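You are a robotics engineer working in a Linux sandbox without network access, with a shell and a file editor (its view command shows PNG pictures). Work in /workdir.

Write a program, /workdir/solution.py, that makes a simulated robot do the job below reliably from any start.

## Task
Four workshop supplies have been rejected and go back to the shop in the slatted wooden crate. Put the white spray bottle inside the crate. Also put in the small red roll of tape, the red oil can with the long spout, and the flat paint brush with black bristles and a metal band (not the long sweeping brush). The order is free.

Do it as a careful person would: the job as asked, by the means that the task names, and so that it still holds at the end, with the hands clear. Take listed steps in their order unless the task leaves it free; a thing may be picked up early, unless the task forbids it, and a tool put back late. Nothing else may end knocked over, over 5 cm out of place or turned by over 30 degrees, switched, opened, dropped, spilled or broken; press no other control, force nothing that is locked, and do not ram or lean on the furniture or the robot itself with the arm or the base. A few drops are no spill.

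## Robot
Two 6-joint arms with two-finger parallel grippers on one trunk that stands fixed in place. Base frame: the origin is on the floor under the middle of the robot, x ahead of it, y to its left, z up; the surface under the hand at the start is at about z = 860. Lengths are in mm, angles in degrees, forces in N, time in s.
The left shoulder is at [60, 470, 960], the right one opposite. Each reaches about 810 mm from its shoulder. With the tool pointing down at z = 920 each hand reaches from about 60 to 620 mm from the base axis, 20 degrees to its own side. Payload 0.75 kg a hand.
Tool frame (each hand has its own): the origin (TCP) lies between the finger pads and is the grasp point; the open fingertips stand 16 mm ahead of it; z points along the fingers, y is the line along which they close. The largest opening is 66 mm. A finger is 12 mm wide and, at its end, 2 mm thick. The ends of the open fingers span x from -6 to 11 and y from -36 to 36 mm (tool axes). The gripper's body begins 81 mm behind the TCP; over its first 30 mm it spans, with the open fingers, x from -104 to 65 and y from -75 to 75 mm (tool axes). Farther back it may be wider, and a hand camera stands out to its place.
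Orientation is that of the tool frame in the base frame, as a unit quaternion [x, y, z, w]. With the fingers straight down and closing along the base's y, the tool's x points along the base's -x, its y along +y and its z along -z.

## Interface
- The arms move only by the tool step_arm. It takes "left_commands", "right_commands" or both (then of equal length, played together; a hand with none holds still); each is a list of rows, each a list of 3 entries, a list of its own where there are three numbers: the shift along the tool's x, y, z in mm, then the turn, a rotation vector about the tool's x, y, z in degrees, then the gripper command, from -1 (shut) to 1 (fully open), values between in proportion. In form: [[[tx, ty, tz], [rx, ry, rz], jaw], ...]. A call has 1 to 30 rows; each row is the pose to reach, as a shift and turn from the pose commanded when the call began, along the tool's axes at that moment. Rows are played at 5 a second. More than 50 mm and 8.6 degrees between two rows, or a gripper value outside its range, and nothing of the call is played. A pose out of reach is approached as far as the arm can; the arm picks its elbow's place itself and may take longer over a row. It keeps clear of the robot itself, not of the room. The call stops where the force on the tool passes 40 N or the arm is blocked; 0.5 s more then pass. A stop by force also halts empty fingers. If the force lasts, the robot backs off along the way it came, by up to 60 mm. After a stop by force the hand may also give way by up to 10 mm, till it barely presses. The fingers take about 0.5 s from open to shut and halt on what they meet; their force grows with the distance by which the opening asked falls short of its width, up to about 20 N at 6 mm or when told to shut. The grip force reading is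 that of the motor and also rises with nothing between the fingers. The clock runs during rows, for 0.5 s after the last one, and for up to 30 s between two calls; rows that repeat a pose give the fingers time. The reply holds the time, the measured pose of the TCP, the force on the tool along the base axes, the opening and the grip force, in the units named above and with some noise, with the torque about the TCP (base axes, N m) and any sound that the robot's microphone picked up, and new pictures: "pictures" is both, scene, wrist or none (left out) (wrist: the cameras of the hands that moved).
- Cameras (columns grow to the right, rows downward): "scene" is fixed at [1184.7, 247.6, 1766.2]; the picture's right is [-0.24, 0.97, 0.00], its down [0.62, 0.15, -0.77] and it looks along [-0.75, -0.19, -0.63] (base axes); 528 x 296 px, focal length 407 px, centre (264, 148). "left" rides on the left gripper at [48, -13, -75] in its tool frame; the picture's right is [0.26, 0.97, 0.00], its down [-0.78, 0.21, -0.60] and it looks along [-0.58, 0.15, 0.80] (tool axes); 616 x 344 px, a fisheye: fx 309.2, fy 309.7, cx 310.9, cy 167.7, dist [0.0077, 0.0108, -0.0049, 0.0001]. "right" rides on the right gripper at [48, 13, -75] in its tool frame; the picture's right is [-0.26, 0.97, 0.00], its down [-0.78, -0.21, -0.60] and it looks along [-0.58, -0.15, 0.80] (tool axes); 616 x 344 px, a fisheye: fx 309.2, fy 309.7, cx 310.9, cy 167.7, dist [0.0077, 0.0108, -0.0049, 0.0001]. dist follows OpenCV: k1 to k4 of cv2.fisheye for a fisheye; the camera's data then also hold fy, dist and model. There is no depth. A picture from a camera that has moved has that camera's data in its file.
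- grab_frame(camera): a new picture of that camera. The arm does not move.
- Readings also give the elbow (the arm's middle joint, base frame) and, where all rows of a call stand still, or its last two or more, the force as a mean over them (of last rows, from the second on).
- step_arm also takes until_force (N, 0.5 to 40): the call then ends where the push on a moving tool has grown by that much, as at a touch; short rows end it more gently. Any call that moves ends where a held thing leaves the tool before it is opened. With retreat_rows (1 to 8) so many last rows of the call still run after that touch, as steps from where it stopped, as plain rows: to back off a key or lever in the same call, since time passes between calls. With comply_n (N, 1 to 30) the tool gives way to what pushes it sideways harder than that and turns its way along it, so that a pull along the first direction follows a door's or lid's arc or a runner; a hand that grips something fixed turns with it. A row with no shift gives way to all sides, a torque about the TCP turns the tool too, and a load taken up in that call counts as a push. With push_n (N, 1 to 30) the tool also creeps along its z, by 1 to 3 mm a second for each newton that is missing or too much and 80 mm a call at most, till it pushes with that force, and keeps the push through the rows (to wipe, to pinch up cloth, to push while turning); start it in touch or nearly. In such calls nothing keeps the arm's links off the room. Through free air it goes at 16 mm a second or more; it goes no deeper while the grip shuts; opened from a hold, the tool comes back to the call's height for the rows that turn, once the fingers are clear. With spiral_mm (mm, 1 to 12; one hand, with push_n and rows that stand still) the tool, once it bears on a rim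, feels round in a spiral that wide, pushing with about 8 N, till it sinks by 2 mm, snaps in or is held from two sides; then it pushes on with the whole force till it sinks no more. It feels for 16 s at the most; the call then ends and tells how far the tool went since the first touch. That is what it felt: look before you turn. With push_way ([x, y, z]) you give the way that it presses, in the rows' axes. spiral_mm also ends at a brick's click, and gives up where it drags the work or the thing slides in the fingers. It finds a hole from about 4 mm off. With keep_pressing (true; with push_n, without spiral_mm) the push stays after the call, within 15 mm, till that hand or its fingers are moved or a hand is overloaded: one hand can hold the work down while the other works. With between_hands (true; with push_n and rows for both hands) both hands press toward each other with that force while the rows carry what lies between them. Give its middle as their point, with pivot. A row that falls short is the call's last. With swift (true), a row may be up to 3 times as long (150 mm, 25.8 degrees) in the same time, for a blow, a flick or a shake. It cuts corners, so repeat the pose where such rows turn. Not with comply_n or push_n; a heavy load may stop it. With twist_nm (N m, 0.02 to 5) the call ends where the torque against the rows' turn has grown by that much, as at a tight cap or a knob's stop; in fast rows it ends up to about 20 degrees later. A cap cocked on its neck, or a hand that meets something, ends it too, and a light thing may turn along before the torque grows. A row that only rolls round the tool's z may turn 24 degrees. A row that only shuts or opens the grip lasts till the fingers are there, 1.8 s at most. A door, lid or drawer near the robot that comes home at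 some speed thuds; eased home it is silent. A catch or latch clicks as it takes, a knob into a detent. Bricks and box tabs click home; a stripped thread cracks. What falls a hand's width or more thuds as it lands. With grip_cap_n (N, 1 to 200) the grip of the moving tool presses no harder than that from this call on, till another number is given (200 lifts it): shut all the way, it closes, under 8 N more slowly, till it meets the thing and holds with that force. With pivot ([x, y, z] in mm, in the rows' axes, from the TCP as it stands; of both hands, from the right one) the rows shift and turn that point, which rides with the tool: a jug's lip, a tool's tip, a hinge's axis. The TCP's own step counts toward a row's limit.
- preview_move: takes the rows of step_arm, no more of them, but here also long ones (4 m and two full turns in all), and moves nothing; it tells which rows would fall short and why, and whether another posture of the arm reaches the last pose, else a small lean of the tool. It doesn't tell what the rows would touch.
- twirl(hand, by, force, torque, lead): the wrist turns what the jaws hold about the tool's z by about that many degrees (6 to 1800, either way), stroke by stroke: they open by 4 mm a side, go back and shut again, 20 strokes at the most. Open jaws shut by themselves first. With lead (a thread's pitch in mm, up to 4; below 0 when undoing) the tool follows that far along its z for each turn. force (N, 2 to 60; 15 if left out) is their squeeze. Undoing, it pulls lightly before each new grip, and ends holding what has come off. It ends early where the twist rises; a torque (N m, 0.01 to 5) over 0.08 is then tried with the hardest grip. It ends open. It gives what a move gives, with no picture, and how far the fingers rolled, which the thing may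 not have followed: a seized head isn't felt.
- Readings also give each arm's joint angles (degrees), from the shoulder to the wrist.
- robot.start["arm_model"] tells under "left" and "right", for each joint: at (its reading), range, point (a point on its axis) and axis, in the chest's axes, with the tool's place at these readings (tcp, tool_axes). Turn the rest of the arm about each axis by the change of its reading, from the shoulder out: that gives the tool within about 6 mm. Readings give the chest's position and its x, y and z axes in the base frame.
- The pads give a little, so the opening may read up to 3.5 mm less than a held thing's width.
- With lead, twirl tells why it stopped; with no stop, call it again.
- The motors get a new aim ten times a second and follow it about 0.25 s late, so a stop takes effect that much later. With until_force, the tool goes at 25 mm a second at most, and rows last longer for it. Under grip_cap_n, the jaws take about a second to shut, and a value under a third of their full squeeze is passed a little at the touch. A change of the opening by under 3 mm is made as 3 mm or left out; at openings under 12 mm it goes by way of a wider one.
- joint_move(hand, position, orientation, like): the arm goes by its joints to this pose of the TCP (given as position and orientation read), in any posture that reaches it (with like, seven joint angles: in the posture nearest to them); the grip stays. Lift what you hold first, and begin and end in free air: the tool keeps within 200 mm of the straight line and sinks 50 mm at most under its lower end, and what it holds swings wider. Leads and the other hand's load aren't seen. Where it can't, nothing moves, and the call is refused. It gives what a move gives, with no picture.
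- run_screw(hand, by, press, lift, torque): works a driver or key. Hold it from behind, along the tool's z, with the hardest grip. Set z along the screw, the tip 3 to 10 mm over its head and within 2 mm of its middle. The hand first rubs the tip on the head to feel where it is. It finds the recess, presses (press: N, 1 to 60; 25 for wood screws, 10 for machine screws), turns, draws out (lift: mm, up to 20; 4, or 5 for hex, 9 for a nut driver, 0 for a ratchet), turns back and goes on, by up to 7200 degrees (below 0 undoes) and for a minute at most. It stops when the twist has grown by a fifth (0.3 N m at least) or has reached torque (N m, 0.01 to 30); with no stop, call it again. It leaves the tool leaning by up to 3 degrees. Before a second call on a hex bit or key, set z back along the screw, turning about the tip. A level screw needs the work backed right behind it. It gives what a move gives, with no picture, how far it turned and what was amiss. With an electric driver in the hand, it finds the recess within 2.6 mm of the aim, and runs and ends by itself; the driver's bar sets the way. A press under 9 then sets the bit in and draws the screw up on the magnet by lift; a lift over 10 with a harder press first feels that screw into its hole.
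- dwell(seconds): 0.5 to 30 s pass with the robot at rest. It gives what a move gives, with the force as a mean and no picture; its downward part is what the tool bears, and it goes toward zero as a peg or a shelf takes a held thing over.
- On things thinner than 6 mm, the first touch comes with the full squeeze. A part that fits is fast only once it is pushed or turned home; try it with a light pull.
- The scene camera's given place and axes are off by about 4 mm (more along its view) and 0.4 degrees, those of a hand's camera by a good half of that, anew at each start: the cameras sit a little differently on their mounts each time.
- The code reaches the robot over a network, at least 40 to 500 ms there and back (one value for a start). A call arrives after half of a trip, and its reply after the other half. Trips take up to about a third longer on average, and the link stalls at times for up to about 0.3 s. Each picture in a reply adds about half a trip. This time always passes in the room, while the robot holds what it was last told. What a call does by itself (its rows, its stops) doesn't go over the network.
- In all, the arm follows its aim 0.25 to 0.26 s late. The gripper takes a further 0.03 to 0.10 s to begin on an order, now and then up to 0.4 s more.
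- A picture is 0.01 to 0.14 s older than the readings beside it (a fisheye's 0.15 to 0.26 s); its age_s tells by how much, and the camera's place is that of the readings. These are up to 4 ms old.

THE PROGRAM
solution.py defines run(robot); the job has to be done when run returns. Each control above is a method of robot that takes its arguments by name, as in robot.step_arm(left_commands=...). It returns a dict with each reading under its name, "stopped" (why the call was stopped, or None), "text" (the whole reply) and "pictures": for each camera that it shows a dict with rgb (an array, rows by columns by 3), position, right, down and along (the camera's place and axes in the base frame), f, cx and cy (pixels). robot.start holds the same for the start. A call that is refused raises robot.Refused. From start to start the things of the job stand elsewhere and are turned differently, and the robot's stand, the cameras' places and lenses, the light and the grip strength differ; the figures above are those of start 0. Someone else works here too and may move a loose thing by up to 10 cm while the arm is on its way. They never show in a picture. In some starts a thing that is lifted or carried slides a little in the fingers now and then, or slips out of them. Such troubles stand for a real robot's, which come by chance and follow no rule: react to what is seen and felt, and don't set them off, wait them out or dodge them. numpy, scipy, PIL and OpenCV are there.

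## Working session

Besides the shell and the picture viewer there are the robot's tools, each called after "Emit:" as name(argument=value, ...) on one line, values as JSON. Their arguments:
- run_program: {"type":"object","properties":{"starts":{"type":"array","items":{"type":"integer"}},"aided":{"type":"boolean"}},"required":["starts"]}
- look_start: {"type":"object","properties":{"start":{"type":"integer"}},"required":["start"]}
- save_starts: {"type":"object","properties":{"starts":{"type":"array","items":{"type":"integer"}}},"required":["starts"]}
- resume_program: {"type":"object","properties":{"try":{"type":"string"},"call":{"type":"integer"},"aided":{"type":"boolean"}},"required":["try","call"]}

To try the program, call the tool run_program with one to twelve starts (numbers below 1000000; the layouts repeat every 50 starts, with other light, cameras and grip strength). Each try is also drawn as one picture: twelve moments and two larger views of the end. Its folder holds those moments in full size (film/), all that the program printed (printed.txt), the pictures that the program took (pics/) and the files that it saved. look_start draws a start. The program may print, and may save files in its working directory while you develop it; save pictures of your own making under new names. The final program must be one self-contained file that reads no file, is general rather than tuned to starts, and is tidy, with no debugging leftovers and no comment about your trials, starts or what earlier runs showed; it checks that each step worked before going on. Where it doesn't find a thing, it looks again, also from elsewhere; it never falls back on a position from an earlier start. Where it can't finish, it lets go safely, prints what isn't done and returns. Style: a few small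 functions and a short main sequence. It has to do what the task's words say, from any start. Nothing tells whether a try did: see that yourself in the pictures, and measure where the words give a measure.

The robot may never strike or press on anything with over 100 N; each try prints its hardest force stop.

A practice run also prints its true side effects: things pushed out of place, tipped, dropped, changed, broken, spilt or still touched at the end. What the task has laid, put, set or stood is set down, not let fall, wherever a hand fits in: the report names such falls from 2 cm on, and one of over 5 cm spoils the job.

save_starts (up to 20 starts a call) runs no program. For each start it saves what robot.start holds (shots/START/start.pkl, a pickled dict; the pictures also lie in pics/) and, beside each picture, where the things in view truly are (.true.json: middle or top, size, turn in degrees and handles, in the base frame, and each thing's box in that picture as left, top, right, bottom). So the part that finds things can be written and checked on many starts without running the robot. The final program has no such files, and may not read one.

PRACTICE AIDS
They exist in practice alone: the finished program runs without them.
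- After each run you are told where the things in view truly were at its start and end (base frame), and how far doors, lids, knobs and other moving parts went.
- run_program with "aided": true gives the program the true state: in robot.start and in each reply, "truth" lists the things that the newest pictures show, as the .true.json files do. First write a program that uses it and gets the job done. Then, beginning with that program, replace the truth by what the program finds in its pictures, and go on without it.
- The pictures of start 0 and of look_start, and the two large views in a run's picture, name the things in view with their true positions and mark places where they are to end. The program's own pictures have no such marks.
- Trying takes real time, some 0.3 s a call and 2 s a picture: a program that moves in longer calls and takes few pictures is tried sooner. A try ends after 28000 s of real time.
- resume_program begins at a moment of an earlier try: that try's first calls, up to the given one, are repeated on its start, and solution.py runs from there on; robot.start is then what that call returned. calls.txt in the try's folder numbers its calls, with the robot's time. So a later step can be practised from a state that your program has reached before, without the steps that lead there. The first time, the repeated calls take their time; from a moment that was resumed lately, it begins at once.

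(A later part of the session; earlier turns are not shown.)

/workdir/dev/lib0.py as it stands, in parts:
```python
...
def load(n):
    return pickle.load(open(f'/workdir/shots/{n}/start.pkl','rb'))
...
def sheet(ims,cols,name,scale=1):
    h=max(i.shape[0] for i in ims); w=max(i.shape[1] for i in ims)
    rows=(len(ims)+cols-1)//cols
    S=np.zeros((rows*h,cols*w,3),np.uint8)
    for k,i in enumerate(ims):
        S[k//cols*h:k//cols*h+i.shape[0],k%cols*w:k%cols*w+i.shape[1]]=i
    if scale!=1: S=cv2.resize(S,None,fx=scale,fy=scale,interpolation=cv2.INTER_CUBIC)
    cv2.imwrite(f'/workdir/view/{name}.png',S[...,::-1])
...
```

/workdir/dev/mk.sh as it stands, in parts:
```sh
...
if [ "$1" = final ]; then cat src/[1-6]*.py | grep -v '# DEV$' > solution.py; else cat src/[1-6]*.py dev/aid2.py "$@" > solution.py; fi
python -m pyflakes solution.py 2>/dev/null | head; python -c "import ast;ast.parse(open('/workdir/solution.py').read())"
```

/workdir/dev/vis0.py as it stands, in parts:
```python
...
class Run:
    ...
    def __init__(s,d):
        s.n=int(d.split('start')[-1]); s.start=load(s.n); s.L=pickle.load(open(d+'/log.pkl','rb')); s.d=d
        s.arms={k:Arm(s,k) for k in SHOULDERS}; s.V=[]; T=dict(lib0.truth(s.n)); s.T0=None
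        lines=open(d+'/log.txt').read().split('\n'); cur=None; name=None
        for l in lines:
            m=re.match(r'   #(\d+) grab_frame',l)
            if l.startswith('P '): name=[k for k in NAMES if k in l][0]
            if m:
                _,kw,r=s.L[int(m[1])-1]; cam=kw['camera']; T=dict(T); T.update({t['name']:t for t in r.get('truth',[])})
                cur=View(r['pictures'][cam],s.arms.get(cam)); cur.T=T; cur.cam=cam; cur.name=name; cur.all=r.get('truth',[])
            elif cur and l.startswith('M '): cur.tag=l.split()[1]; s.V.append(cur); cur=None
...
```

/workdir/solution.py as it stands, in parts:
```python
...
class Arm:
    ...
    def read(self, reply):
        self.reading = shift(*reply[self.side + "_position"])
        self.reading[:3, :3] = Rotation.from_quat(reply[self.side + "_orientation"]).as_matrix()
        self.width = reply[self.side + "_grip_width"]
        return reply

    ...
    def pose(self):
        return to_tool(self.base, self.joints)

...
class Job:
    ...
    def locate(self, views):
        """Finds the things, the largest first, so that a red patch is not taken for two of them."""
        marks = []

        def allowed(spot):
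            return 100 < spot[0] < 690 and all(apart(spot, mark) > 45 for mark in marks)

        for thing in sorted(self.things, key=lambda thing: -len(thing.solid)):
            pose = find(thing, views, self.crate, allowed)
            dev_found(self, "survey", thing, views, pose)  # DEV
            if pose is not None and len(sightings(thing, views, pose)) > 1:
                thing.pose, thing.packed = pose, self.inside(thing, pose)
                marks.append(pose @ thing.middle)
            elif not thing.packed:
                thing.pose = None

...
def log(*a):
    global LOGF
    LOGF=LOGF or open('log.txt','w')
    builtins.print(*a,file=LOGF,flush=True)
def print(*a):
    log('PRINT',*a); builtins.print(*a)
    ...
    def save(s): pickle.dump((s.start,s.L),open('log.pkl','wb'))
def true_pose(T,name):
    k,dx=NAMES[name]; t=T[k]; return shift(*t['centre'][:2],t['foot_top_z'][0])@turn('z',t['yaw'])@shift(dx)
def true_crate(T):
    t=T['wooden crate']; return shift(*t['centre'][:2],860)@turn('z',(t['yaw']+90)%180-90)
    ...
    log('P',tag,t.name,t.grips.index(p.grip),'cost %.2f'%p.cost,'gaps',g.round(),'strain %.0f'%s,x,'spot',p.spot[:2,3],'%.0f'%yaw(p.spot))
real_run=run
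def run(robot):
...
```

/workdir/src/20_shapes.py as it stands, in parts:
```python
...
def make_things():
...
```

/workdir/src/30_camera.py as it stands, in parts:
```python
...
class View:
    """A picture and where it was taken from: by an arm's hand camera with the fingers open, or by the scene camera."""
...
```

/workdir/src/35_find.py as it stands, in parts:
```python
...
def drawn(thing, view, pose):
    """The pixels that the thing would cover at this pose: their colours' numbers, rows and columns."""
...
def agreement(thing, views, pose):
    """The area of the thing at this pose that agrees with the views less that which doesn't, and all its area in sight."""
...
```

```bash
cd /workdir/runs && grep -v '^   #' 010_start11/log.txt | cut -c1-210; cat /tmp/p7a.txt | tail -10
```

```text
T spray bottle [332.0, -297.0, 995.0] -3.0 0 [860.0, 1130.0]
T wooden crate [449.0, -26.0, 965.0] 172.0 0 [860.0, 1070.0]
T insulating tape [300.0, -381.0, 869.0] 82.0 0 [860.0, 879.0]
T oil can [449.0, 231.0, 953.0] 176.0 0 [860.0, 1046.0]
T paint brush [344.0, 399.0, 868.0] -54.0 0 [860.0, 877.0]
S left 3.19 [458.6 -24.  856.2] [ 0.   0.2 -0.2  0.8 -1.6 -2.6]
S right 2.88 [447.8 -26.8 856.2] [ 0.   0.2  0.2 -0.3  0.1  1.2]
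CRATE [453.2 -25.4] -8.2 scene [-1.2 10. ] [0.74, 0.6] cpu 10
F survey spray bottle [ 341.1 -294.4  860. ] -0 err [2.5 1.7] 3  seen 6 0.75/87 0.78/67 0.76/62 0.58/49 0.21/112 0.42/53
F survey oil can [425.5 232.9 860. ] 176 err [-0.8 -0.8] -0  seen 8 0.80/84 0.80/83 0.67/88 0.78/69 0.76/48 0.76/47
F survey paint brush [344.5 402.  860. ] -54 err [-5.5  2. ] 0  seen 8 0.87/57 0.82/61 0.73/67 0.91/52 0.74/37 0.89/28
F survey roll of tape [ 304.8 -380.4  860. ] 18 err [ 2.1 -0.7] -63  seen 5 0.85/36 0.92/32 0.91/32 0.92/26 0.93/11 0.10/20
P direct paint brush 0 cost 1.24 gaps [21. 34. 92. 91. 50.  0.] strain 0 [ 0.8 18.   0.  -0.3  0.  -0.3  6.9  4.9] spot [401.9 -14.1] -53
gaps [(37, np.float64(0.02)), (37, np.float64(0.02)), (37, np.float64(0.02))]
F recheck paint brush [346.9 399.9 860. ] -55 err [-3.  -0.1] -0 d [ 2.4 -2.1] seen 2 0.70/30 0.54/70
F recheck paint brush [348.2 398.5 860. ] -54 err [-1.8 -1.6] 0 d [ 2.9 -3.7] seen 2 0.70/31 0.59/68
M at [0.4 0.4 1.1]
STOP stopped in row 5 (left hand): the held thing left the tool; the commanded pose is now the measured one
gaps [(76, np.float64(0.0)), (76, np.float64(0.0)), (76, np.float64(0.0))]
PRINT Looking again: the paint brush is not in the fingers
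S left 3.14 [458.3 -24.2 855.8] [ 0.   0.3 -0.2  0.8 -1.7 -2.5]
S right 2.71 [447.3 -26.7 856.2] [ 0.   0.2  0.2 -0.3  0.1  1.2]
CRATE [452.8 -25.5] -8.2 scene [-1.6  9.9] [0.76, 0.59] cpu 28
F survey spray bottle [ 340.4 -292.5  860. ] 2 err [2.1 3.8] 5 d [-0.7  1.9] seen 7 0.78/87 0.67/99 0.75/78 0.74/66 0.74/39 0.61/29
F survey oil can [425.4 232.7 860. ] 175 err [-0.3 -0.9] -1 d [-0.1 -0.2] seen 8 0.78/86 0.71/93 0.68/87 0.78/68 0.79/47 0.90/26
F survey paint brush [344.2 404.1 860. ] -54 err [-5.1  2.2] -0 d [-3.   5.1] seen 8 0.83/65 0.89/60 0.88/56 0.71/67 0.82/52 0.76/37
F survey roll of tape [ 304.4 -380.2  860. ] 22 err [ 1.8 -0.3] -60 d [-0.4  0.2] seen 6 0.91/32 0.91/32 0.84/32 0.91/27 0.94/23 0.90/23
P direct paint brush 0 cost 1.23 gaps [23. 35. 92. 91. 50.  0.] strain 0 [ 0.7 18.2  0.  -0.4  0.  -0.3  6.5  6.4] spot [399.9 -13.6] -52
gaps [(37, np.float64(0.02)), (37, np.float64(0.02)), (37, np.float64(0.02))]
F recheck paint brush [345.4 402.3 860. ] -54 err [-3.9  0.4] 0 d [ 1.1 -1.8] seen 2 0.71/29 0.55/69
F recheck paint brush [347.4 399.8 860. ] -54 err [-1.9 -2.1] 0 d [ 2.2 -4.7] seen 2 0.69/30 0.60/69
M at [ 0.6 -0.8  1.2]
gaps [(36, np.float64(0.03)), (36, np.float64(0.03)), (36, np.float64(0.03))]
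PRINT Looking again: stopped in row 1 (left hand): the force on the tool passed its limit at 40 N (the readings are from after the stop); the commanded pose is now the measured one
S left 3.28 [458.7 -23.8 856. ] [ 0.   0.3 -0.3  0.8 -1.6 -2.5]
S right 3.05 [447.6 -27.2 855.2] [ 0.   0.4  0.2 -0.4  0.1  1.3]
CRATE [453.2 -25.5] -8.2 scene [-1.3  9.8] [0.75, 0.6] cpu 46
F survey spray bottle [ 341.2 -296.4  860. ] -1 err [ 2.7 -0.2] 2 d [ 0.8 -4. ] seen 8 0.68/91 0.67/79 0.75/70 0.73/71 0.55/58 0.42/62
F survey oil can [426.5 232.1 860. ] 175 err [ 0.1 -1.4] -1 d [ 1.  -0.5] seen 8 0.78/84 0.69/85 0.79/69 0.83/63 0.76/49 0.82/37
F survey paint brush [344.5 403.3 860. ] -54 err [-4.4  2.4] 0 d [-2.6  2.6] seen 8 0.85/65 0.92/58 0.88/57 0.74/67 0.76/50 0.53/70
F survey roll of tape [ 305.3 -381.   860. ] 55 err [ 2.6 -1.2] -26 d [ 0.9 -0.8] seen 6 0.85/37 0.92/33 0.91/32 0.90/32 0.90/10 0.89/10
P direct paint brush 0 cost 1.23 gaps [23. 34. 92. 91. 50.  0.] strain 0 [ 0.6 18.4  0.  -0.4  0.  -0.3  5.6  6.2] spot [399.7 -14.6] -51
gaps [(37, np.float64(0.02)), (37, np.float64(0.02)), (37, np.float64(0.02))]
F recheck paint brush [346.5 400.1 860. ] -54 err [-2.4 -0.9] -0 d [ 2.  -3.3] seen 2 0.69/30 0.57/69
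F recheck paint brush [348.  399.2 860. ] -54 err [-0.9 -1.7] -0 d [ 2.8 -4.5] seen 2 0.69/31 0.58/69
M at [-0.2  0.2  1.1]
T paint brush [343.0, 399.0, 907.0] -53.0 0 [898.0, 916.0]
gaps [(19, np.float64(0.16)), (19, np.float64(0.16)), (19, np.float64(0.15))]
T paint brush [277.0, 203.0, 1171.0] -58.0 6 [1155.0, 1188.0]
T paint brush [423.0, -33.0, 965.0] -46.0 6 [946.0, 984.0]
T paint brush [392.0, -17.0, 912.0] -51.0 16 [873.0, 950.0]
C [ 0.  -0.1 -0. ] [0.72, 0.72]
T paint brush [393.0, -17.0, 894.0] -51.0 11 [866.0, 922.0]
M down [-1.2 -1.1  3.4]
T paint brush [392.0, -15.0, 880.0] -51.0 0 [872.0, 889.0]
gaps [(32, np.float64(0.04)), (32, np.float64(0.04)), (32, np.float64(0.04))]
F recheck paint brush [395. -14. 872.] -52 err [-1.2  0.3] -1 d [-4.7  0.6] seen 2 0.42/28 -0.20/54 0.53/66
P direct roll of tape 0 cost 1.46 gaps [18. 20. 34. 36. 33.  0.] strain 0 [ 0.7 13.9 67.5 -0.7 -0.7 -0.3  3.   0. ] spot [338.1 -81.5] -110
P ideal roll of tape 0 cost 1.25 gaps [22. 23. 37.  0.] strain 0 [  0.4   0.1 -40.4  -0.8  -0.6  -0.3   0.3   0. ] spot [324.2 -63.8] -3
gaps [(33, np.float64(0.04)), (33, np.float64(0.04)), (33, np.float64(0.04))]
F recheck roll of tape [ 304.2 -380.2  860. ] 84 err [ 1.5 -0.4] 3 d [-1.1  0.8] seen 2 0.91/30 0.48/35
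F recheck roll of tape [ 304.2 -380.4  860. ] 61 err [ 1.5 -0.5] -21 d [-1.  -0.3] seen 2 0.90/28 0.49/35
M at [0.2 0.4 1.1]
T insulating tape [299.0, -382.0, 908.0] 80.0 1 [898.0, 918.0]
gaps [(-35, np.float64(32.34)), (19, np.float64(0.15)), (-42, np.float64(54.6))]
T insulating tape [338.0, -367.0, 1203.0] 6.0 4 [1191.0, 1216.0]
T insulating tape [394.0, -45.0, 1056.0] -48.0 11 [1041.0, 1072.0]
T insulating tape [333.0, -80.0, 911.0] -90.0 4 [899.0, 923.0]
C [ 0.1  0.1 -0.1] [0.72, 0.72]
T insulating tape [332.0, -79.0, 887.0] -89.0 3 [876.0, 899.0]
M down [-0.1  1.5  2.1]
T insulating tape [333.0, -79.0, 881.0] -89.0 0 [872.0, 891.0]
gaps [(20, np.float64(0.13)), (20, np.float64(0.13)), (20, np.float64(0.13))]
F recheck roll of tape [337.1 -79.2 872. ] 42 err [ 0.2 -1.2] 131 d [-1.   2.3] seen 2 0.86/28 -0.20/17 0.76/32
P direct oil can 1 cost 0.49 gaps [30. 35. 36. 42. 20. inf] strain 1 [  0.5  44.9 -12.8   0.3   0.3  -0.    0.    0. ] spot [507.3  -6.5] 179
gaps [(17, np.float64(0.18)), (17, np.float64(0.18)), (17, np.float64(0.18))]
F recheck oil can [421.2 233.4 860. ] 176 err [-5.1 -0.2] 0 d [-5.3  1.2] seen 1 - 0.80/76
F recheck oil can [424.3 233.2 860. ] 176 err [-2.  -0.4] 0 d [-2.1  1.1] seen 2 0.79/34 0.77/76
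M at [ 0.  -0.2  1.5]
T oil can [455.0, 232.0, 953.0] 179.0 0 [860.0, 1046.0]
STOP stopped in row 6 (left hand): the held thing left the tool; the commanded pose is now the measured one
gaps [(38, np.float64(0.02)), (38, np.float64(0.02)), (38, np.float64(0.02))]
PRINT Looking again: the oil can is not in the fingers
S left 3.33 [457.6 -24.  855.7] [ 0.   0.4 -0.2  0.8 -1.6 -2.6]
S right 2.53 [448.1 -26.3 856.3] [ 0.   0.1  0.4 -0.3 -0.   1.2]
CRATE [452.8 -25.2] -8.3 scene [-1.5 10.1] [0.75, 0.58] cpu 77
F survey spray bottle [ 341.4 -294.3  860. ] -2 err [3.3 1.5] 1 d [0.2 2.1] seen 5 0.77/88 0.75/66 0.72/32 0.63/31 0.69/26 0.16/98
F survey oil can [431.1 231.3 860. ] 178 err [-0.9 -2.1] -0 d [ 4.7 -0.9] seen 8 0.82/86 0.77/85 0.71/91 0.78/75 0.79/69 0.75/49
F survey paint brush [392.5 -13.  872. ] -52 err [-3.4  0.9] -1 d [-4.4  2.7] seen 1 0.38/69 0.43/60 0.37/39 0.26/53 0.11/66 -
F survey roll of tape [335.9 -82.1 872. ] 102 err [-0.7 -4.5] -169 d [-2.5 -3.2] seen 1 0.85/25 0.18/37 0.19/31 0.08/33 0.58/3 -
P direct oil can 1 cost 0.54 gaps [27. 32. 31. 35. 20. 42.] strain 1 [  0.5  44.6 -13.    0.3   0.2  -0.1   0.    0. ] spot [504.4 -16.5] 167
gaps [(17, np.float64(0.18)), (17, np.float64(0.18)), (17, np.float64(0.18))]
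F recheck oil can [425.3 233.7 860. ] 178 err [-6.7  0.3] -0 d [-5.8  2.4] seen 1 - 0.79/76
F recheck oil can [429.6 232.7 860. ] 179 err [-2.4 -0.7] 0 d [-1.5  1.5] seen 2 0.81/32 0.76/76
M at [ 0.7 -0.4  1.6]
T oil can [456.0, 229.0, 998.0] 179.0 1 [905.0, 1092.0]
gaps [(22, np.float64(0.11)), (22, np.float64(0.11)), (22, np.float64(0.11))]
T oil can [391.0, 63.0, 1239.0] 165.0 1 [1144.0, 1334.0]
T oil can [524.0, -27.0, 982.0] 163.0 2 [885.0, 1079.0]
C [ 0.1  0.1 -0.1] [0.69, 0.69]
T oil can [526.0, -28.0, 965.0] 163.0 2 [869.0, 1061.0]
M down [-0.  -2.7  3.8]
T oil can [523.0, -27.0, 965.0] 163.0 0 [872.0, 1058.0]
gaps [(19, np.float64(0.15)), (19, np.float64(0.15)), (19, np.float64(0.15))]
F recheck oil can [492. -21. 872.] 157 err [-8.1 -2.8] -6 d [-12.4  -4.6] seen 1 0.66/6 -0.20/54 0.52/83
P direct spray bottle 0 cost 0.26 gaps [33. 83. 89. 87. 35. inf] strain 1 [ 0.6 59.8  0.   0.8 -0.7  0.3  0.   0. ] spot [ 555.3 -107.5] 27
gaps [(16, np.float64(0.2)), (16, np.float64(0.2)), (16, np.float64(0.2))]
F recheck spray bottle [ 332.1 -298.7  860. ] -3 err [-6.  -2.8] -0 d [-9.3 -4.4] seen 0 - 0.36/83
F recheck spray bottle [ 355.  -298.4  860. ] 1 err [16.9 -2.5] 4 d [13.6 -4. ] seen 1 0.75/56 0.02/77
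M at [ 0.1  0.2 -0.1]
T spray bottle [330.0, -293.0, 1029.0] -3.0 1 [893.0, 1164.0]
gaps [(18, np.float64(0.19)), (18, np.float64(0.2)), (18, np.float64(0.18))]
T spray bottle [348.0, -87.0, 1260.0] 46.0 5 [1121.0, 1399.0]
T spray bottle [545.0, -109.0, 1049.0] 26.0 2 [913.0, 1186.0]
T spray bottle [550.0, -111.0, 1026.0] 26.0 1 [891.0, 1162.0]
C [ 0.5  0.2 -0.1] [0.66, 0.66]
T spray bottle [548.0, -110.0, 1007.0] 26.0 0 [872.0, 1142.0]
M down [ 1.6 -0.1  0.3]
gaps [(36, np.float64(0.03)), (36, np.float64(0.03)), (36, np.float64(0.03))]
F recheck spray bottle [ 555.1 -106.3  872. ] 27 err [-0.5  2.8] 1 d [-0.2  1.2] seen 0 0.95/3 - 0.18/52
PRINT Looking again: the spray bottle is not seen where it was set down
S left 2.87 [458.1 -23.7 855.5] [ 0.   0.3 -0.3  0.8 -1.6 -2.6]
S right 2.73 [447.9 -27.1 856.5] [ 0.   0.2  0.2 -0.3  0.1  1.2]
CRATE [453.  -25.4] -8.3 scene [-1.4 10.2] [0.76, 0.61] cpu 103
F survey spray bottle [ 559.2 -112.3  872. ] 22 err [ 3.6 -2.9] -4 d [ 3.9 -4.9] seen 11 0.59/109 0.49/104 0.47/106 0.52/69 0.45/79 0.56/54
F survey oil can [501.4 -16.9 872. ] 165 err [1.2 1.6] 2 d [-3.  -0.4] seen 7 0.86/73 0.74/83 0.70/83 0.68/80 0.72/76 0.75/65
F survey paint brush [395.3 -14.7 872. ] -51 err [-0.7 -0.6] 0 d [-1.6  1. ] seen 3 0.48/56 0.40/66 0.41/31 0.10/66 0.26/21 0.17/29
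F survey roll of tape [336.6 -80.4 872. ] 125 err [-0.1 -2.7] -145 d [-1.8 -1.5] seen 3 0.81/21 0.48/32 0.76/15 0.27/35 0.86/7 -
PRINT All four things are in the crate.
cpu 108
35 [477. -11.]  ush1  1.0 [11 16] |  ape0  0.2 [21 47] | *can1  0.3 [41 26] |  tle0  0.4 [47 27] 11s
 1 [470. -90.]  ush0  0.6 [13 38] |  ape0  0.2 [21 42] |  can1  1.1 [10 14] |  tle0  0.3 [32 35] 12s
 2 [470. -40.]  ush1  0.6 [14 36] |  ape0  0.4 [16 59] |  can1  0.6 [37 21] |  tle0  0.1 [46 29] 8s
 3 [470.  60.]  ush1  0.3 [27 37] |  ape0  0.7 [11 49] |  can1  0.5 [35 20] |  tle0  0.3 [37 13] 9s
 4 [470. -90.]  ush0  0.6 [13 35] |  ape0  0.2 [20 44] |  can2  1.3 [ 7 20] |  tle0  0.1 [51 32] 9s
 5 [520.  10.]  ush0  0.3 [20 44] |  ape0  0.5 [17 27] |  can1  0.5 [27 22] |  tle0  0.5 [31 21] 7s
 6 [520. -40.]  ush1  1.1 [ 8 55] |  ape0  0.2 [20 61] |  can1  1.0 [26 12] |  tle0  0.4 [37 32] 11s
 7 [470. -90.]  ush0  0.6 [12 40] |  ape0  0.2 [21 42] |  can2  1.2 [ 7 21] |  tle0  0.1 [51 32] 8s
 8 [394. -89.]  ush0  0.5 [16 36] |  ape0  0.0 [37 52] |  can2  0.9 [12 24] |  tle0  0.0 [55 35] 9s
 9 [434. -21.]  ush0  0.4 [17 42] |  ape0  0.4 [20 25] |  can1  0.1 [37 29] |  tle0  0.1 [47 30] 9s
```

View /workdir/runs/010_start11/film.png

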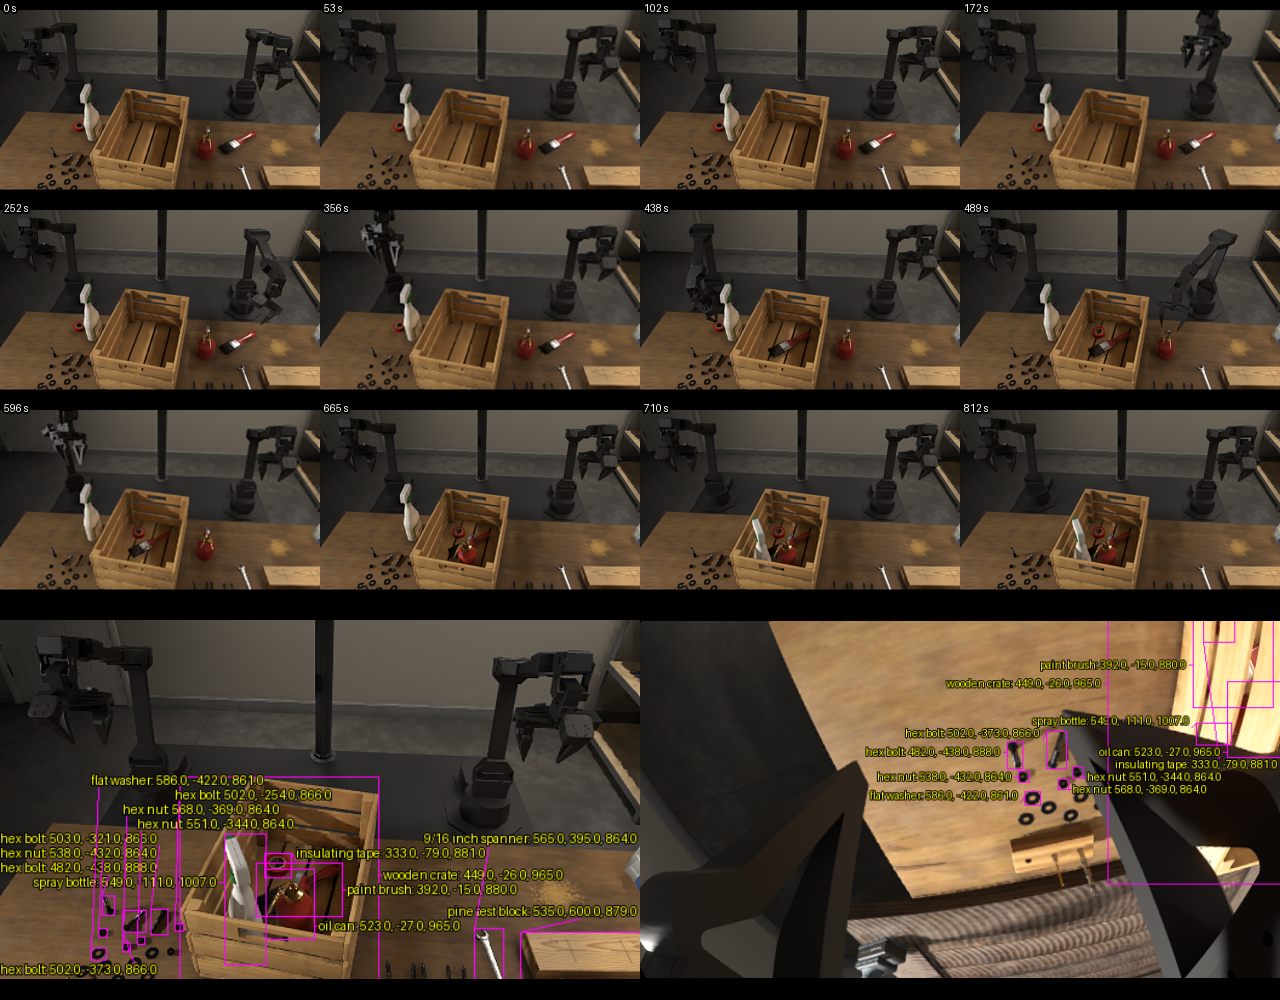

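```bash
cd /workdir/runs && grep -B5 -A4 -E 'stopped in' 010_start11/log.txt | grep -v '^F' | cut -c1-230; echo ======; grep -v '^   #' 010_start25/log.txt | grep -v -E '^gaps|^S |^M |^C ' | cut -c1-190 | head -75
```

```text
   #80 step_arm left 5 t 120.4 p [321.6 429.1 891.3] f [2.2 2.4 7.2] w 48.1 0.0  
   #81 step_arm left 3 t 121.6 p [324.6 426.3 878.2] f [ 0.4  3.6 14. ] w 47.7 0.1  
M at [0.4 0.4 1.1]
   #82 step_arm left 3 t 123.0 p [324.6 425.8 877.9] f [-2.4  5.2 16.5] w 21.6 25.5  
   #83 step_arm left 5 t 125.0 p [323.8 426.  915.8] f [-1.4  0.2  0.3] w 0.0 20.2 stopped in row 5 (left hand): the held thing left the tool; the commanded pose is now the measured one 
STOP stopped in row 5 (left hand): the held thing left the tool; the commanded pose is now the measured one
   #84 step_arm left 3 t 126.4 p [323.8 426.1 915.8] f [-1.6 -0.4 -0.5] w 41.8 0.2  
   #85 step_arm left 5 t 128.0 p [324.5 426.1 962.9] f [  1.    1.4 -10.2] w 41.8 0.0  
   #86 step_arm left 3 t 130.2 p [324.3 426.1 963.3] f [3.5 0.5 1. ] w 65.7 0.1  
   #88 grab_frame {'camera': 'left'}
--
   #169 grab_frame {'camera': 'scene'}
   #170 step_arm left 5 t 256.9 p [322.1 431.9 892.2] f [2.8 1.8 8.7] w 47.9 0.0  
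   #171 step_arm left 3 t 258.1 p [324.7 426.8 878.3] f [1.5 3.3 9.2] w 47.9 0.1  
M at [ 0.6 -0.8  1.2]
   #172 step_arm left 3 t 258.9 p [325.6 427.  878.1] f [2.2 0.5 0.2] w 40.5 0.1 stopped in row 1 (left hand): the force on the tool passed its limit at 40 N (the readings are from after the stop); the commanded pose is now the me
   #173 step_arm left 3 t 260.1 p [325.4 426.9 878. ] f [2.4 0.1 1.3] w 40.5 0.1  
   #174 step_arm left 5 t 261.6 p [323.7 427.  922.6] f [-0.6 -1.1 -9.8] w 40.5 0.1  
   #175 step_arm left 3 t 263.9 p [323.7 427.  922.9] f [-2.4 -0.3 -1.2] w 65.5 0.0  
   #177 grab_frame {'camera': 'left'}
gaps [(36, np.float64(0.03)), (36, np.float64(0.03)), (36, np.float64(0.03))]
   #178 step_arm left 17 t 269.8 p [ 293.7  468.4 1202. ] f [ -8.4   0.8 -13.7] w 65.5 0.1  
   #180 grab_frame {'camera': 'left'}
   #181 grab_frame {'camera': 'scene'}
PRINT Looking again: stopped in row 1 (left hand): the force on the tool passed its limit at 40 N (the readings are from after the stop); the commanded pose is now the measured one
   #182 step_arm left 2 t 272.2 p [ 293.1  477.7 1203.6] f [ 5.6 -1.2 10.6] w 65.5 0.1  
   #184 grab_frame {'camera': 'left'}
   #185 step_arm left 8 t 275.8 p [ 240.3  629.3 1197.3] f [-0.8 -2.   4. ] w 65.5 0.1  
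   #187 grab_frame {'camera': 'left'}
--
   #313 step_arm left 4 t 490.5 p [411.8 243.7 974.1] f [-10.1   7.2  -0.2] w 65.7 0.1  
   #314 step_arm left 3 t 491.6 p [422.8 240.9 964.6] f [-10.1   7.4   0.2] w 65.7 0.1  
M at [ 0.  -0.2  1.5]
   #315 step_arm left 3 t 493.0 p [425.1 239.8 967. ] f [-4.5  4.4  3. ] w 39.5 26.0  
   #316 step_arm left 6 t 495.3 p [ 426.2  237.5 1017.5] f [ 1.   2.4 -1. ] w 0.0 20.4 stopped in row 6 (left hand): the held thing left the tool; the commanded pose is now the measured one 
T oil can [455.0, 232.0, 953.0] 179.0 0 [860.0, 1046.0]
STOP stopped in row 6 (left hand): the held thing left the tool; the commanded pose is now the measured one
   #317 step_arm left 3 t 496.9 p [ 425.6  236.9 1017.3] f [-3.9  2.1 -2.1] w 58.8 0.1  
   #318 step_arm left 5 t 498.4 p [ 426.5  236.8 1065. ] f [ 1.   0.9 -8.8] w 58.8 0.1  
   #319 step_arm left 3 t 500.7 p [ 427.2  237.4 1066. ] f [3.  0.3 1.2] w 65.9 0.1  
   #321 grab_frame {'camera': 'left'}
======
T spray bottle [327.0, -374.0, 995.0] -37.0 0 [860.0, 1130.0]
T wooden crate [520.0, -90.0, 965.0] -180.0 0 [860.0, 1070.0]
T insulating tape [469.0, -425.0, 869.0] -73.0 0 [860.0, 879.0]
T oil can [476.0, 161.0, 953.0] -35.0 0 [860.0, 1046.0]
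T paint brush [350.0, 310.0, 868.0] 172.0 0 [860.0, 877.0]
CRATE [521.1 -91.8] -0.1 scene [-8.7 -7.9] [0.75, 0.4] cpu 10
F survey spray bottle [ 331.9 -378.   860. ] -37 err [ 1.5 -0.5] 0  seen 6 0.73/82 0.76/76 0.77/61 0.76/43 0.76/31 0.52/30
F survey oil can [503.2 141.5 860. ] -35 err [ 2.6 -1.7] 0  seen 9 0.85/88 0.85/82 0.79/87 0.85/75 0.93/59 0.77/62
F survey paint brush [354.6 308.8 860. ] 172 err [2.6 0.2] 0  seen 11 0.79/64 0.61/63 0.87/39 0.48/66 0.86/37 0.69/38
F survey roll of tape [ 470.  -425.2  860. ] 130 err [0.6 1.5] -157  seen 7 0.84/35 0.90/32 0.87/33 0.92/31 0.87/32 0.88/32
P direct paint brush 0 cost 2.82 gaps [ 3.  8. 77. 21. 23.  0.] strain 1 [ 0.3  8.4  0.  -0.5  0.2 -0.4 13.9 -7.2] spot [444.2 -66.9] -55
P ideal paint brush 0 cost 2.13 gaps [ 6. 12. 31.  0.] strain 1 [ 0.9 29.4  0.  -0.5  0.2 -0.4 14.   8. ] spot [451.1 -75.1] -56
P turning paint brush 0 cost 0.03 gaps [ 90.  89.  95.  95.  79.  74. 164.  inf] strain 0 [ 1.1 15.4  0.   1.   0.2 -0.7  0.  -1.4] spot [354.5 318.9] -132
F recheck paint brush [357. 306. 860.] 173 err [ 5.1 -2.6] 1 d [ 2.4 -2.8] seen 2 0.91/15 0.83/58
F recheck paint brush [356.7 306.8 860. ] 172 err [ 4.8 -1.8] 0 d [ 2.  -1.1] seen 2 0.95/26 0.78/59
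T paint brush [350.0, 310.0, 906.0] 172.0 2 [897.0, 915.0]
T paint brush [350.0, 317.0, 895.0] -133.0 2 [884.0, 906.0]
T paint brush [351.0, 317.0, 869.0] -133.0 2 [859.0, 879.0]
F recheck paint brush [356.1 318.  860. ] -133 err [3.1 2.4] 0 d [ 1.6 -0.9] seen 3 0.69/18 0.77/46 0.73/70
P direct paint brush 0 cost 2.14 gaps [ 6. 12. 79. 74. 31.  0.] strain 1 [ 0.9 29.4  0.  -0.5  0.2 -0.4 14.   8. ] spot [451.1 -75.1] -56
P ideal paint brush 0 cost 2.13 gaps [ 6. 12. 31.  0.] strain 1 [ 0.9 29.4  0.  -0.5  0.2 -0.4 14.   8. ] spot [451.1 -75.1] -56
F recheck paint brush [356.6 317.6 860. ] -133 err [3.6 2. ] 0 d [ 0.3 -1.3] seen 2 0.72/25 0.74/71
F recheck paint brush [357.2 317.7 860. ] -133 err [4.2 2.1] 1 d [1.7 0.3] seen 2 0.76/26 0.62/70
T paint brush [349.0, 318.0, 905.0] -133.0 0 [896.0, 914.0]
T paint brush [386.0, 72.0, 1182.0] -81.0 2 [1173.0, 1192.0]
T paint brush [508.0, -95.0, 1033.0] -50.0 17 [994.0, 1073.0]
T paint brush [452.0, -72.0, 920.0] -56.0 8 [897.0, 944.0]
T paint brush [451.0, -71.0, 890.0] -56.0 8 [867.0, 914.0]
T paint brush [450.0, -70.0, 880.0] -56.0 0 [872.0, 889.0]
F recheck paint brush [450.9 -70.  872. ] -56 err [-0.3  1.6] 1 d [-0.3  5.1] seen 0 0.31/22 -0.20/35 0.17/69
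PRINT Looking again: the paint brush is not seen where it was set down
CRATE [521.7 -91.5] -0.1 scene [-8.2 -7.7] [0.75, 0.41] cpu 43
F survey spray bottle [ 333.5 -375.8  860. ] -35 err [2.3 1.6] 2 d [1.7 2.2] seen 7 0.80/95 0.81/83 0.76/73 0.79/53 0.54/54 0.69/35
F survey oil can [503.4 141.6 860. ] -35 err [ 2.6 -1.8] 0 d [0.3 0.2] seen 10 0.85/87 0.93/77 0.79/88 0.80/79 0.84/74 0.92/63
F survey paint brush None
F survey roll of tape [ 470.9 -425.7  860. ] 10 err [0.6 0.7] 83 d [ 0.9 -0.5] seen 6 0.92/32 0.91/31 0.89/31 0.91/30 0.86/32 0.86/23
CRATE [521.  -91.3] -0.2 scene [-8.8 -7.3] [0.75, 0.39] cpu 58
F survey spray bottle [ 331.3 -377.4  860. ] -37 err [ 1.5 -0.7] 1 d [-2.3 -1.6] seen 8 0.77/79 0.74/74 0.75/65 0.78/55 0.73/52 0.26/133
F survey oil can [503.5 142.2 860. ] -35 err [ 2.6 -1.5] 1 d [0.  0.5] seen 9 0.77/87 0.89/72 0.86/72 0.97/51 0.79/57 0.79/54
F survey paint brush [447.8 -68.6 872. ] -58 err [-3.3  2.4] -2  seen 1 0.52/48 0.32/48 0.18/58 0.37/28 0.29/25 0.01/13
F survey roll of tape [ 469.5 -425.4  860. ] 163 err [0.8 0.7] -124 d [-1.4  0.3] seen 7 0.87/34 0.89/32 0.90/32 0.90/32 0.87/33 0.92/31
P direct roll of tape 0 cost 0.46 gaps [20. 20. 48. 87. 33. 22.] strain 0 [ 1.3 14.2 99.1 -0.8 -0.5  1.   0.2  0. ] spot [ 394.  -143.3] -149
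F recheck roll of tape [ 467.5 -421.6  860. ] 163 err [-1.2  4.5] -123 d [-2.   3.8] seen 1 0.53/8 0.77/38
F recheck roll of tape [ 468.5 -424.4  860. ] 69 err [-0.3  1.7] 142 d [-1.  1.] seen 2 0.84/26 0.71/37
T insulating tape [469.0, -428.0, 870.0] -66.0 0 [860.0, 879.0]
T insulating tape [468.0, -429.0, 906.0] -66.0 1 [896.0, 916.0]
T insulating tape [410.0, -167.0, 1148.0] -44.0 12 [1130.0, 1165.0]
T insulating tape [397.0, -143.0, 908.0] -14.0 0 [898.0, 918.0]
T insulating tape [395.0, -144.0, 882.0] -14.0 1 [872.0, 892.0]
F recheck roll of tape [ 394.9 -144.7  872. ] -148 err [-0.9  1.1] -134 d [ 0.9 -1.4] seen 2 0.83/21 -0.20/35 0.77/32
P direct oil can 2 cost 17.34 gaps [-0.  0. 42. 58. -5. inf] strain 67 [  0.4 -20.    0.   -0.9   0.3   0.8   0.    0. ] spot [381.7 -61.6] -76
P ideal oil can 1 cost 0.63 gaps [18. 25. 25. 33.] strain 1 [  0.8  42.4 -12.2  -0.4   0.1  -0.3   0.    0. ] spot [460.  -76.2] 156
P turning oil can 2 cost 6.52 gaps [ 88.  86.  42.  58.  46.  37. 102.  inf] strain 31 [  0.9 -19.8   0.   -1.    1.   -0.8   0.    0. ] spot [404.  200.1] -152
F recheck oil can [499.1 142.4 860. ] -35 err [-1.8 -1.3] -0 d [-4.4  0.2] seen 2 0.87/50 0.86/85
F recheck oil can [499.7 143.1 860. ] -37 err [-1.2 -0.6] -1 d [-3.8  1. ] seen 2 0.85/42 0.84/86
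T oil can [477.0, 160.0, 994.0] -34.0 1 [900.0, 1088.0]
T oil can [435.0, 247.0, 1075.0] 69.0 1 [981.0, 1170.0]
T oil can [401.0, 236.0, 1044.0] -174.0 0 [951.0, 1137.0]
T oil can [429.0, 215.0, 979.0] -151.0 0 [886.0, 1072.0]
T oil can [430.0, 218.0, 954.0] -151.0 1 [860.0, 1048.0]
F recheck oil can [407. 206. 860.] -152 err [-1.4  0.1] 0 d [3.  5.9] seen 3 0.94/47 0.70/88 0.84/86
P direct oil can 1 cost 0.67 gaps [18. 26. 47. 38. 25. 33.] strain 1 [  0.1  42.3 -12.9  -0.4   0.1  -0.3   0.    0. ] spot [459.7 -76.5] 156
F recheck oil can [402.6 205.2 860. ] -152 err [-5.9 -0.7] 0 d [-1.4  5.1] seen 1 - 0.88/86
F recheck oil can [406.2 206.1 860. ] -152 err [-2.2  0.1] 0 d [2.2 5.9] seen 2 0.79/35 0.85/86
T oil can [435.0, 215.0, 953.0] -154.0 0 [859.0, 1046.0]
T oil can [434.0, 215.0, 994.0] -153.0 1 [900.0, 1088.0]
T oil can [411.0, 28.0, 1251.0] 146.0 4 [1152.0, 1351.0]
T oil can [500.0, -88.0, 989.0] 156.0 1 [895.0, 1082.0]
T oil can [496.0, -94.0, 982.0] 155.0 2 [886.0, 1078.0]
T oil can [503.0, -92.0, 980.0] 156.0 3 [884.0, 1076.0]
F recheck oil can [459.8 -92.2 872. ] 153 err [-18.7 -10.4] -2 d [  0.2 -15.7] seen 1 - -0.20/37 0.85/91
P direct spray bottle 0 cost 0.08 gaps [43. 87. 73. 80. 33. inf] strain 0 [ 0.5 60.   0.  -0.1 -0.8  0.1  0.   0. ] spot [ 501.9 -167.6] 16
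F recheck spray bottle [ 329.6 -372.6  860. ] -38 err [-0.1  4. ] -1 d [-1.6  4.7] seen 0 - 0.36/127
F recheck spray bottle [ 337.5 -383.1  860. ] -35 err [ 7.8 -6.5] 2 d [ 6.3 -5.8] seen 1 0.84/48 -0.19/127
T spray bottle [324.0, -372.0, 1030.0] -36.0 1 [894.0, 1166.0]
```

View /workdir/runs/010_start25/film.png

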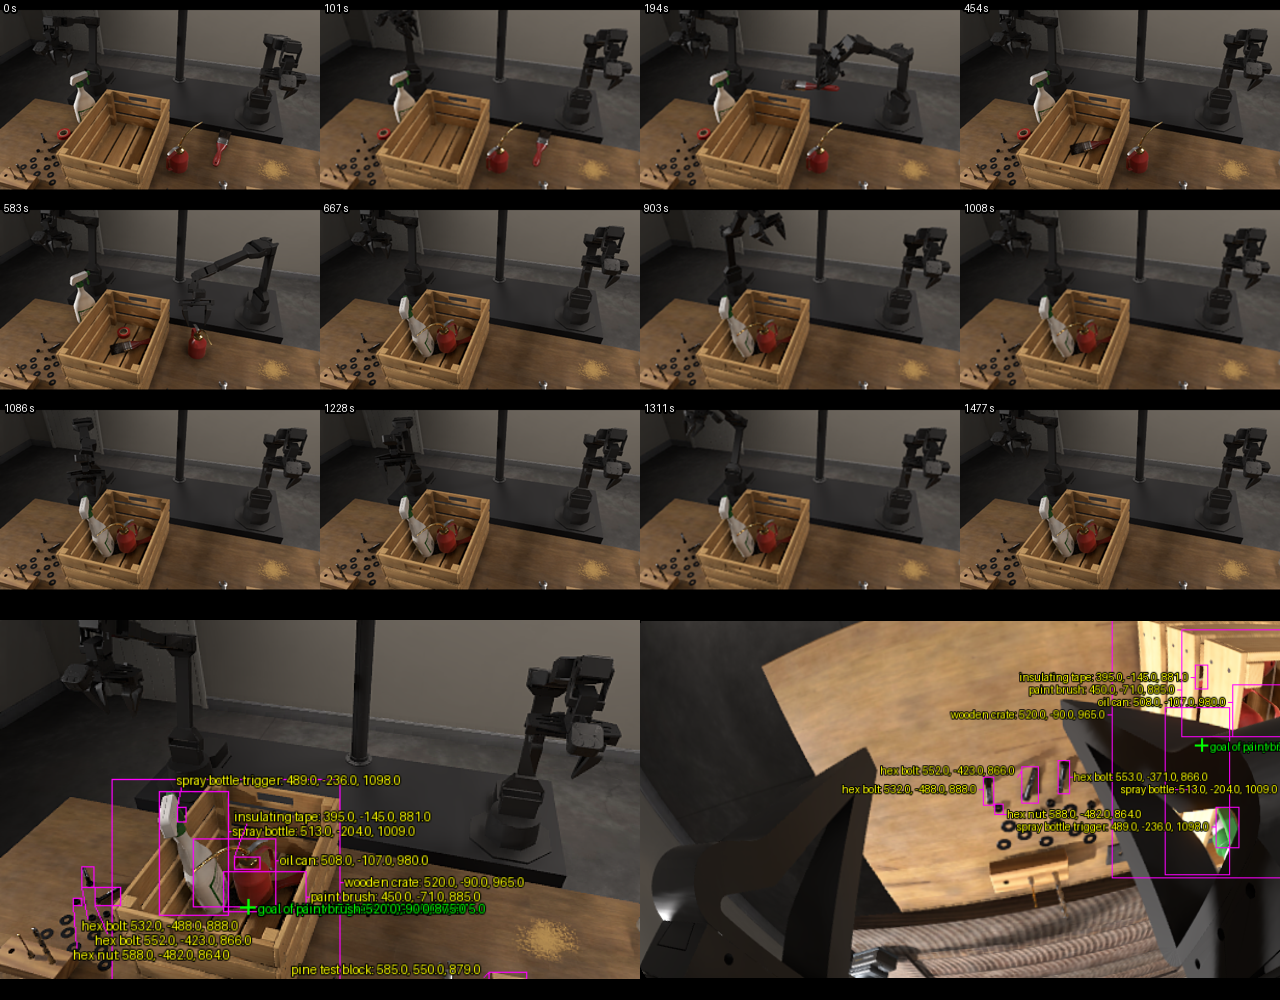

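```bash
cd /workdir && ls runs/010_start25 && cp solution.py runs/010_start25/sol.py && cp solution.py runs/010_start11/sol.py && cat > dev/replay.py <<'E'
"""replay.py RUN... : replays the logged calls through the run's own program and saves every finder case"""
import sys,os,pickle,copy,numpy as np
for d in sys.argv[1:]:
    d=os.path.abspath(d)
    if os.path.exists(d+'/cases.pkl'): continue
    src=[f for f in (d+'/solution.py',d+'/sol.py') if os.path.exists(f)][0]
    G={}; exec(compile(open(src).read(),src,'exec'),G); start,L=pickle.load(open(d+'/log.pkl','rb'))
    class Fake:
        Refused=type('Refused',(Exception,),{}); i=0
        def __getattr__(s,name):
            def call(**kw):
                n,k,r=L[s.i]; assert n==name,(s.i,n,name); s.i+=1; return r
            return call
    f=Fake(); f.start=start; cases=[]; V={}
    def pack(v):
        return V.setdefault((id(v),v.pose.tobytes()),dict(rgb=v.rgb,pose=v.pose.copy(),focal=v.focal,centre=v.centre,angles=v.angles,radii=v.radii,clear=v.clear,cam=v.arm.side if v.arm else 'scene',_v=v))
    def found(job,tag,thing,views,pose):
        T=job.robot.T; tr={n:job.crate@G['inv'](G['true_crate'](T))@G['true_pose'](T,n) for n,(k,_) in G['NAMES'].items() if k in T}
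        cases.append(dict(tag=tag,name=thing.name,views=[pack(v) for v in views],believed=thing.pose,found=pose,true=tr,tilt={n:T[k].get('tilt',0) for n,(k,_) in G['NAMES'].items() if k in T},crate=job.crate,call=f.i))
    G['dev_found']=found; G['log']=lambda *a:None; G['print']=lambda *a:None
    try: G['real_run'](G['Spy'](f))
    except Exception as e: print(d,'replay ended',repr(e))
    for v in V.values(): v.pop('_v')
    pickle.dump(cases,open(d+'/cases.pkl','wb')); print(d,len(cases))
E
export OMP_NUM_THREADS=1; (python dev/replay.py runs/010_start11 & python dev/replay.py runs/010_start25; wait); ls -la runs/010_start25; cat dev/lib0.py | head -60
```

```text
calls.txt
film
film.png
log.pkl
log.txt
pics
printed.txt
solution.py
/workdir/runs/010_start11 38
/workdir/runs/010_start25 62
total 384148
drwxr-xr-x  4 agent agent      4096 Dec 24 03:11 .
drwxr-xr-x 27 agent agent      4096 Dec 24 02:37 ..
-rw-r--r--  1 agent agent     17827 Jan  1  1970 calls.txt
-rw-r--r--  1 agent agent 215475665 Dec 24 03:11 cases.pkl
drwxr-xr-x  2 agent agent      4096 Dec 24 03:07 film
-rw-r--r--  1 agent agent   1344735 Jan  1  1970 film.png
-rw-r--r--  1 agent agent 176319697 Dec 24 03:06 log.pkl
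-rw-r--r--  1 agent agent     56873 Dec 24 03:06 log.txt
drwxr-xr-x  2 agent agent     20480 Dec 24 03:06 pics
-rw-r--r--  1 agent agent       438 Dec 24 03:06 printed.txt
-rw-r--r--  1 agent agent     48166 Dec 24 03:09 sol.py
-rw-r--r--  1 agent agent     48166 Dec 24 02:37 solution.py
import pickle, json, numpy as np, cv2
def load(n):
    return pickle.load(open(f'/workdir/shots/{n}/start.pkl','rb'))
def truth(n):
    T={}
    for c in ('scene','left','right'):
        for t in json.load(open(f'/workdir/shots/{n}/pics/000_{c}.true.json'))['things']:
            T.setdefault(t['name'],t)
    return T
def sheet(ims,cols,name,scale=1):
    h=max(i.shape[0] for i in ims); w=max(i.shape[1] for i in ims)
    rows=(len(ims)+cols-1)//cols
    S=np.zeros((rows*h,cols*w,3),np.uint8)
    for k,i in enumerate(ims):
        S[k//cols*h:k//cols*h+i.shape[0],k%cols*w:k%cols*w+i.shape[1]]=i
    if scale!=1: S=cv2.resize(S,None,fx=scale,fy=scale,interpolation=cv2.INTER_CUBIC)
    cv2.imwrite(f'/workdir/view/{name}.png',S[...,::-1])
from scipy.spatial.transform import Rotation as Rot
np.set_printoptions(precision=1, suppress=True, linewidth=200)
def axes(p): return np.array([p['right'],p['down'],p['along']],float)
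def proj(p,X):
    c=(np.asarray(X,float)-p['position'])@axes(p).T
    if 'dist' in p:
        r=np.hypot(c[...,0],c[...,1]); th=np.arctan2(r,c[...,2]); k=p['dist']
        td=th*(1+k[0]*th**2+k[1]*th**4+k[2]*th**6+k[3]*th**8); s=td/np.maximum(r,1e-9)
        return np.stack([p['cx']+p['f']*s*c[...,0],p['cy']+p['fy']*s*c[...,1]],-1)
    return np.stack([p['cx']+p['f']*c[...,0]/c[...,2],p['cy']+p['f']*c[...,1]/c[...,2]],-1)
def rays(p,uv):
    uv=np.asarray(uv,float)
    x=(uv[...,0]-p['cx'])/p['f']; y=(uv[...,1]-p['cy'])/p.get('fy',p['f'])
    if 'dist' in p:
        td=np.hypot(x,y); th=td.copy(); k=p['dist']
        for _ in range(6): th=td/(1+k[0]*th**2+k[1]*th**4+k[2]*th**6+k[3]*th**8)
        s=np.sin(th)/np.maximum(td,1e-9); d=np.stack([x*s,y*s,np.cos(th)],-1)
    else:
        d=np.stack([x,y,np.ones_like(x)],-1); d/=np.linalg.norm(d,axis=-1,keepdims=True)
    return d@axes(p)
def onz(p,uv,z):
    d=rays(p,uv); return p['position']+d*((z-p['position'][2])/d[...,2])[...,None]
def rz(a): return Rot.from_euler('z',a,degrees=True).as_matrix()
def box_edges(t,n=30):
    c=np.array(t['centre']); s=np.array(t['size'])/2; E=[]
    for a in range(3):
        for i in (-1,1):
            for j in (-1,1):
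                v=np.zeros((n,3)); v[:,a]=np.linspace(-1,1,n); v[:,(a+1)%3]=i; v[:,(a+2)%3]=j
                E.append(c+(v*s)@rz(t['yaw']).T)
    return E
def draw(im,p,E,col=(0,255,0),sc=1):
    for e in E:
        ok=((e-p['position'])@p['along'])>0
        u=proj(p,e[ok])
        if len(u)>1: cv2.polylines(im,[np.int32((u*sc+(sc-1)/2)*16)],False,col,1,cv2.LINE_AA,4)
def ortho(p,z,x0,x1,y0,y1,res=1.0):
    X,Y=np.meshgrid(np.arange(x1,x0,-res),np.arange(y1,y0,-res),indexing='ij')
    u=proj(p,np.stack([X,Y,np.full_like(X,z,dtype=float)],-1)).astype(np.float32)
    return cv2.remap(p['rgb'],u[...,0],u[...,1],cv2.INTER_CUBIC)
def plane_view(p,o,a,b,ra,rb,res=.4,grid=10):
    A,B=np.meshgrid(np.arange(ra[0],ra[1],res),np.arange(rb[1],rb[0],-res))
    X=np.array(o)+A[...,None]*np.array(a)+B[...,None]*np.array(b)
```

```bash
cd /workdir && df -h . | tail -1 && cat > dev/cs.py <<'E'
from vis0 import *
def mkview(d):
    v=View.__new__(View); v.__dict__.update(d); v.arm=None if d['cam']=='scene' else True; return v
def cases(d):
    C=pickle.load(open(d+'/cases.pkl','rb')); M={}
    for c in C: c['views']=[M.setdefault(id(v),mkview(v)) for v in c['views']]
    return C
TH={t.name:t for t in make_things()}
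def crop(t,v,P,size=200,line=True):
    c,r,k=drawn(t,v,P)
    if len(r)<20: return None
    h=max(np.ptp(r),np.ptp(k))/2+8; m=np.array([k.min()+k.max(),r.min()+r.max()])/2; s=size/2/h
    A=np.array([[s,0,size/2-s*m[0]],[0,s,size/2-s*m[1]]]); im=cv2.warpAffine(v.rgb,A,(size,size),flags=cv2.INTER_CUBIC)
    L=np.zeros(v.rgb.shape[:2],np.uint8); L[r,k]=c+1; L=cv2.warpAffine(L,A,(size,size),flags=cv2.INTER_NEAREST)
    if line: im[cv2.morphologyEx(L,cv2.MORPH_GRADIENT,np.ones((2,2)))>0]=(0,255,255)
    f,a=agreement(t,[v],P); cv2.putText(im,'%.2f/%d'%(f/max(a,1),a/100),(2,12),0,.45,(255,255,0),1); return im
E
cat > dev/t2.py <<'E'
from cs import *
ims=[]
for d in ('010_start11','010_start25'):
    C=cases('/workdir/runs/'+d); n=0
    for c in C:
        t=TH[c['name']]; P=c['true'][t.name]
        if c['tag']=='recheck' and t.name[-2:] in('le','sh') and (P[2,3]>865 or t.upright) and n<5:
            n+=1
            for v in c['views']:
                im=crop(t,v,P)
                if im is not None: ims.append(im)
    c=[c for c in C if c['tag']=='survey' and c['name']=='paint brush' and c['true'][c['name']][2,3]>865][0]; t=TH[c['name']]; P=c['true'][t.name]
    for v in sorted(c['views'],key=lambda v:-agreement(t,[v],P)[0])[:5]:
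        im=crop(t,v,P)
        if im is not None: ims.append(im)
sheet(ims,7,'a',1)
E
cd dev && OMP_NUM_THREADS=1 python t2.py
```

```text
/dev/vda        252G  3.2G   78G   4% /
```

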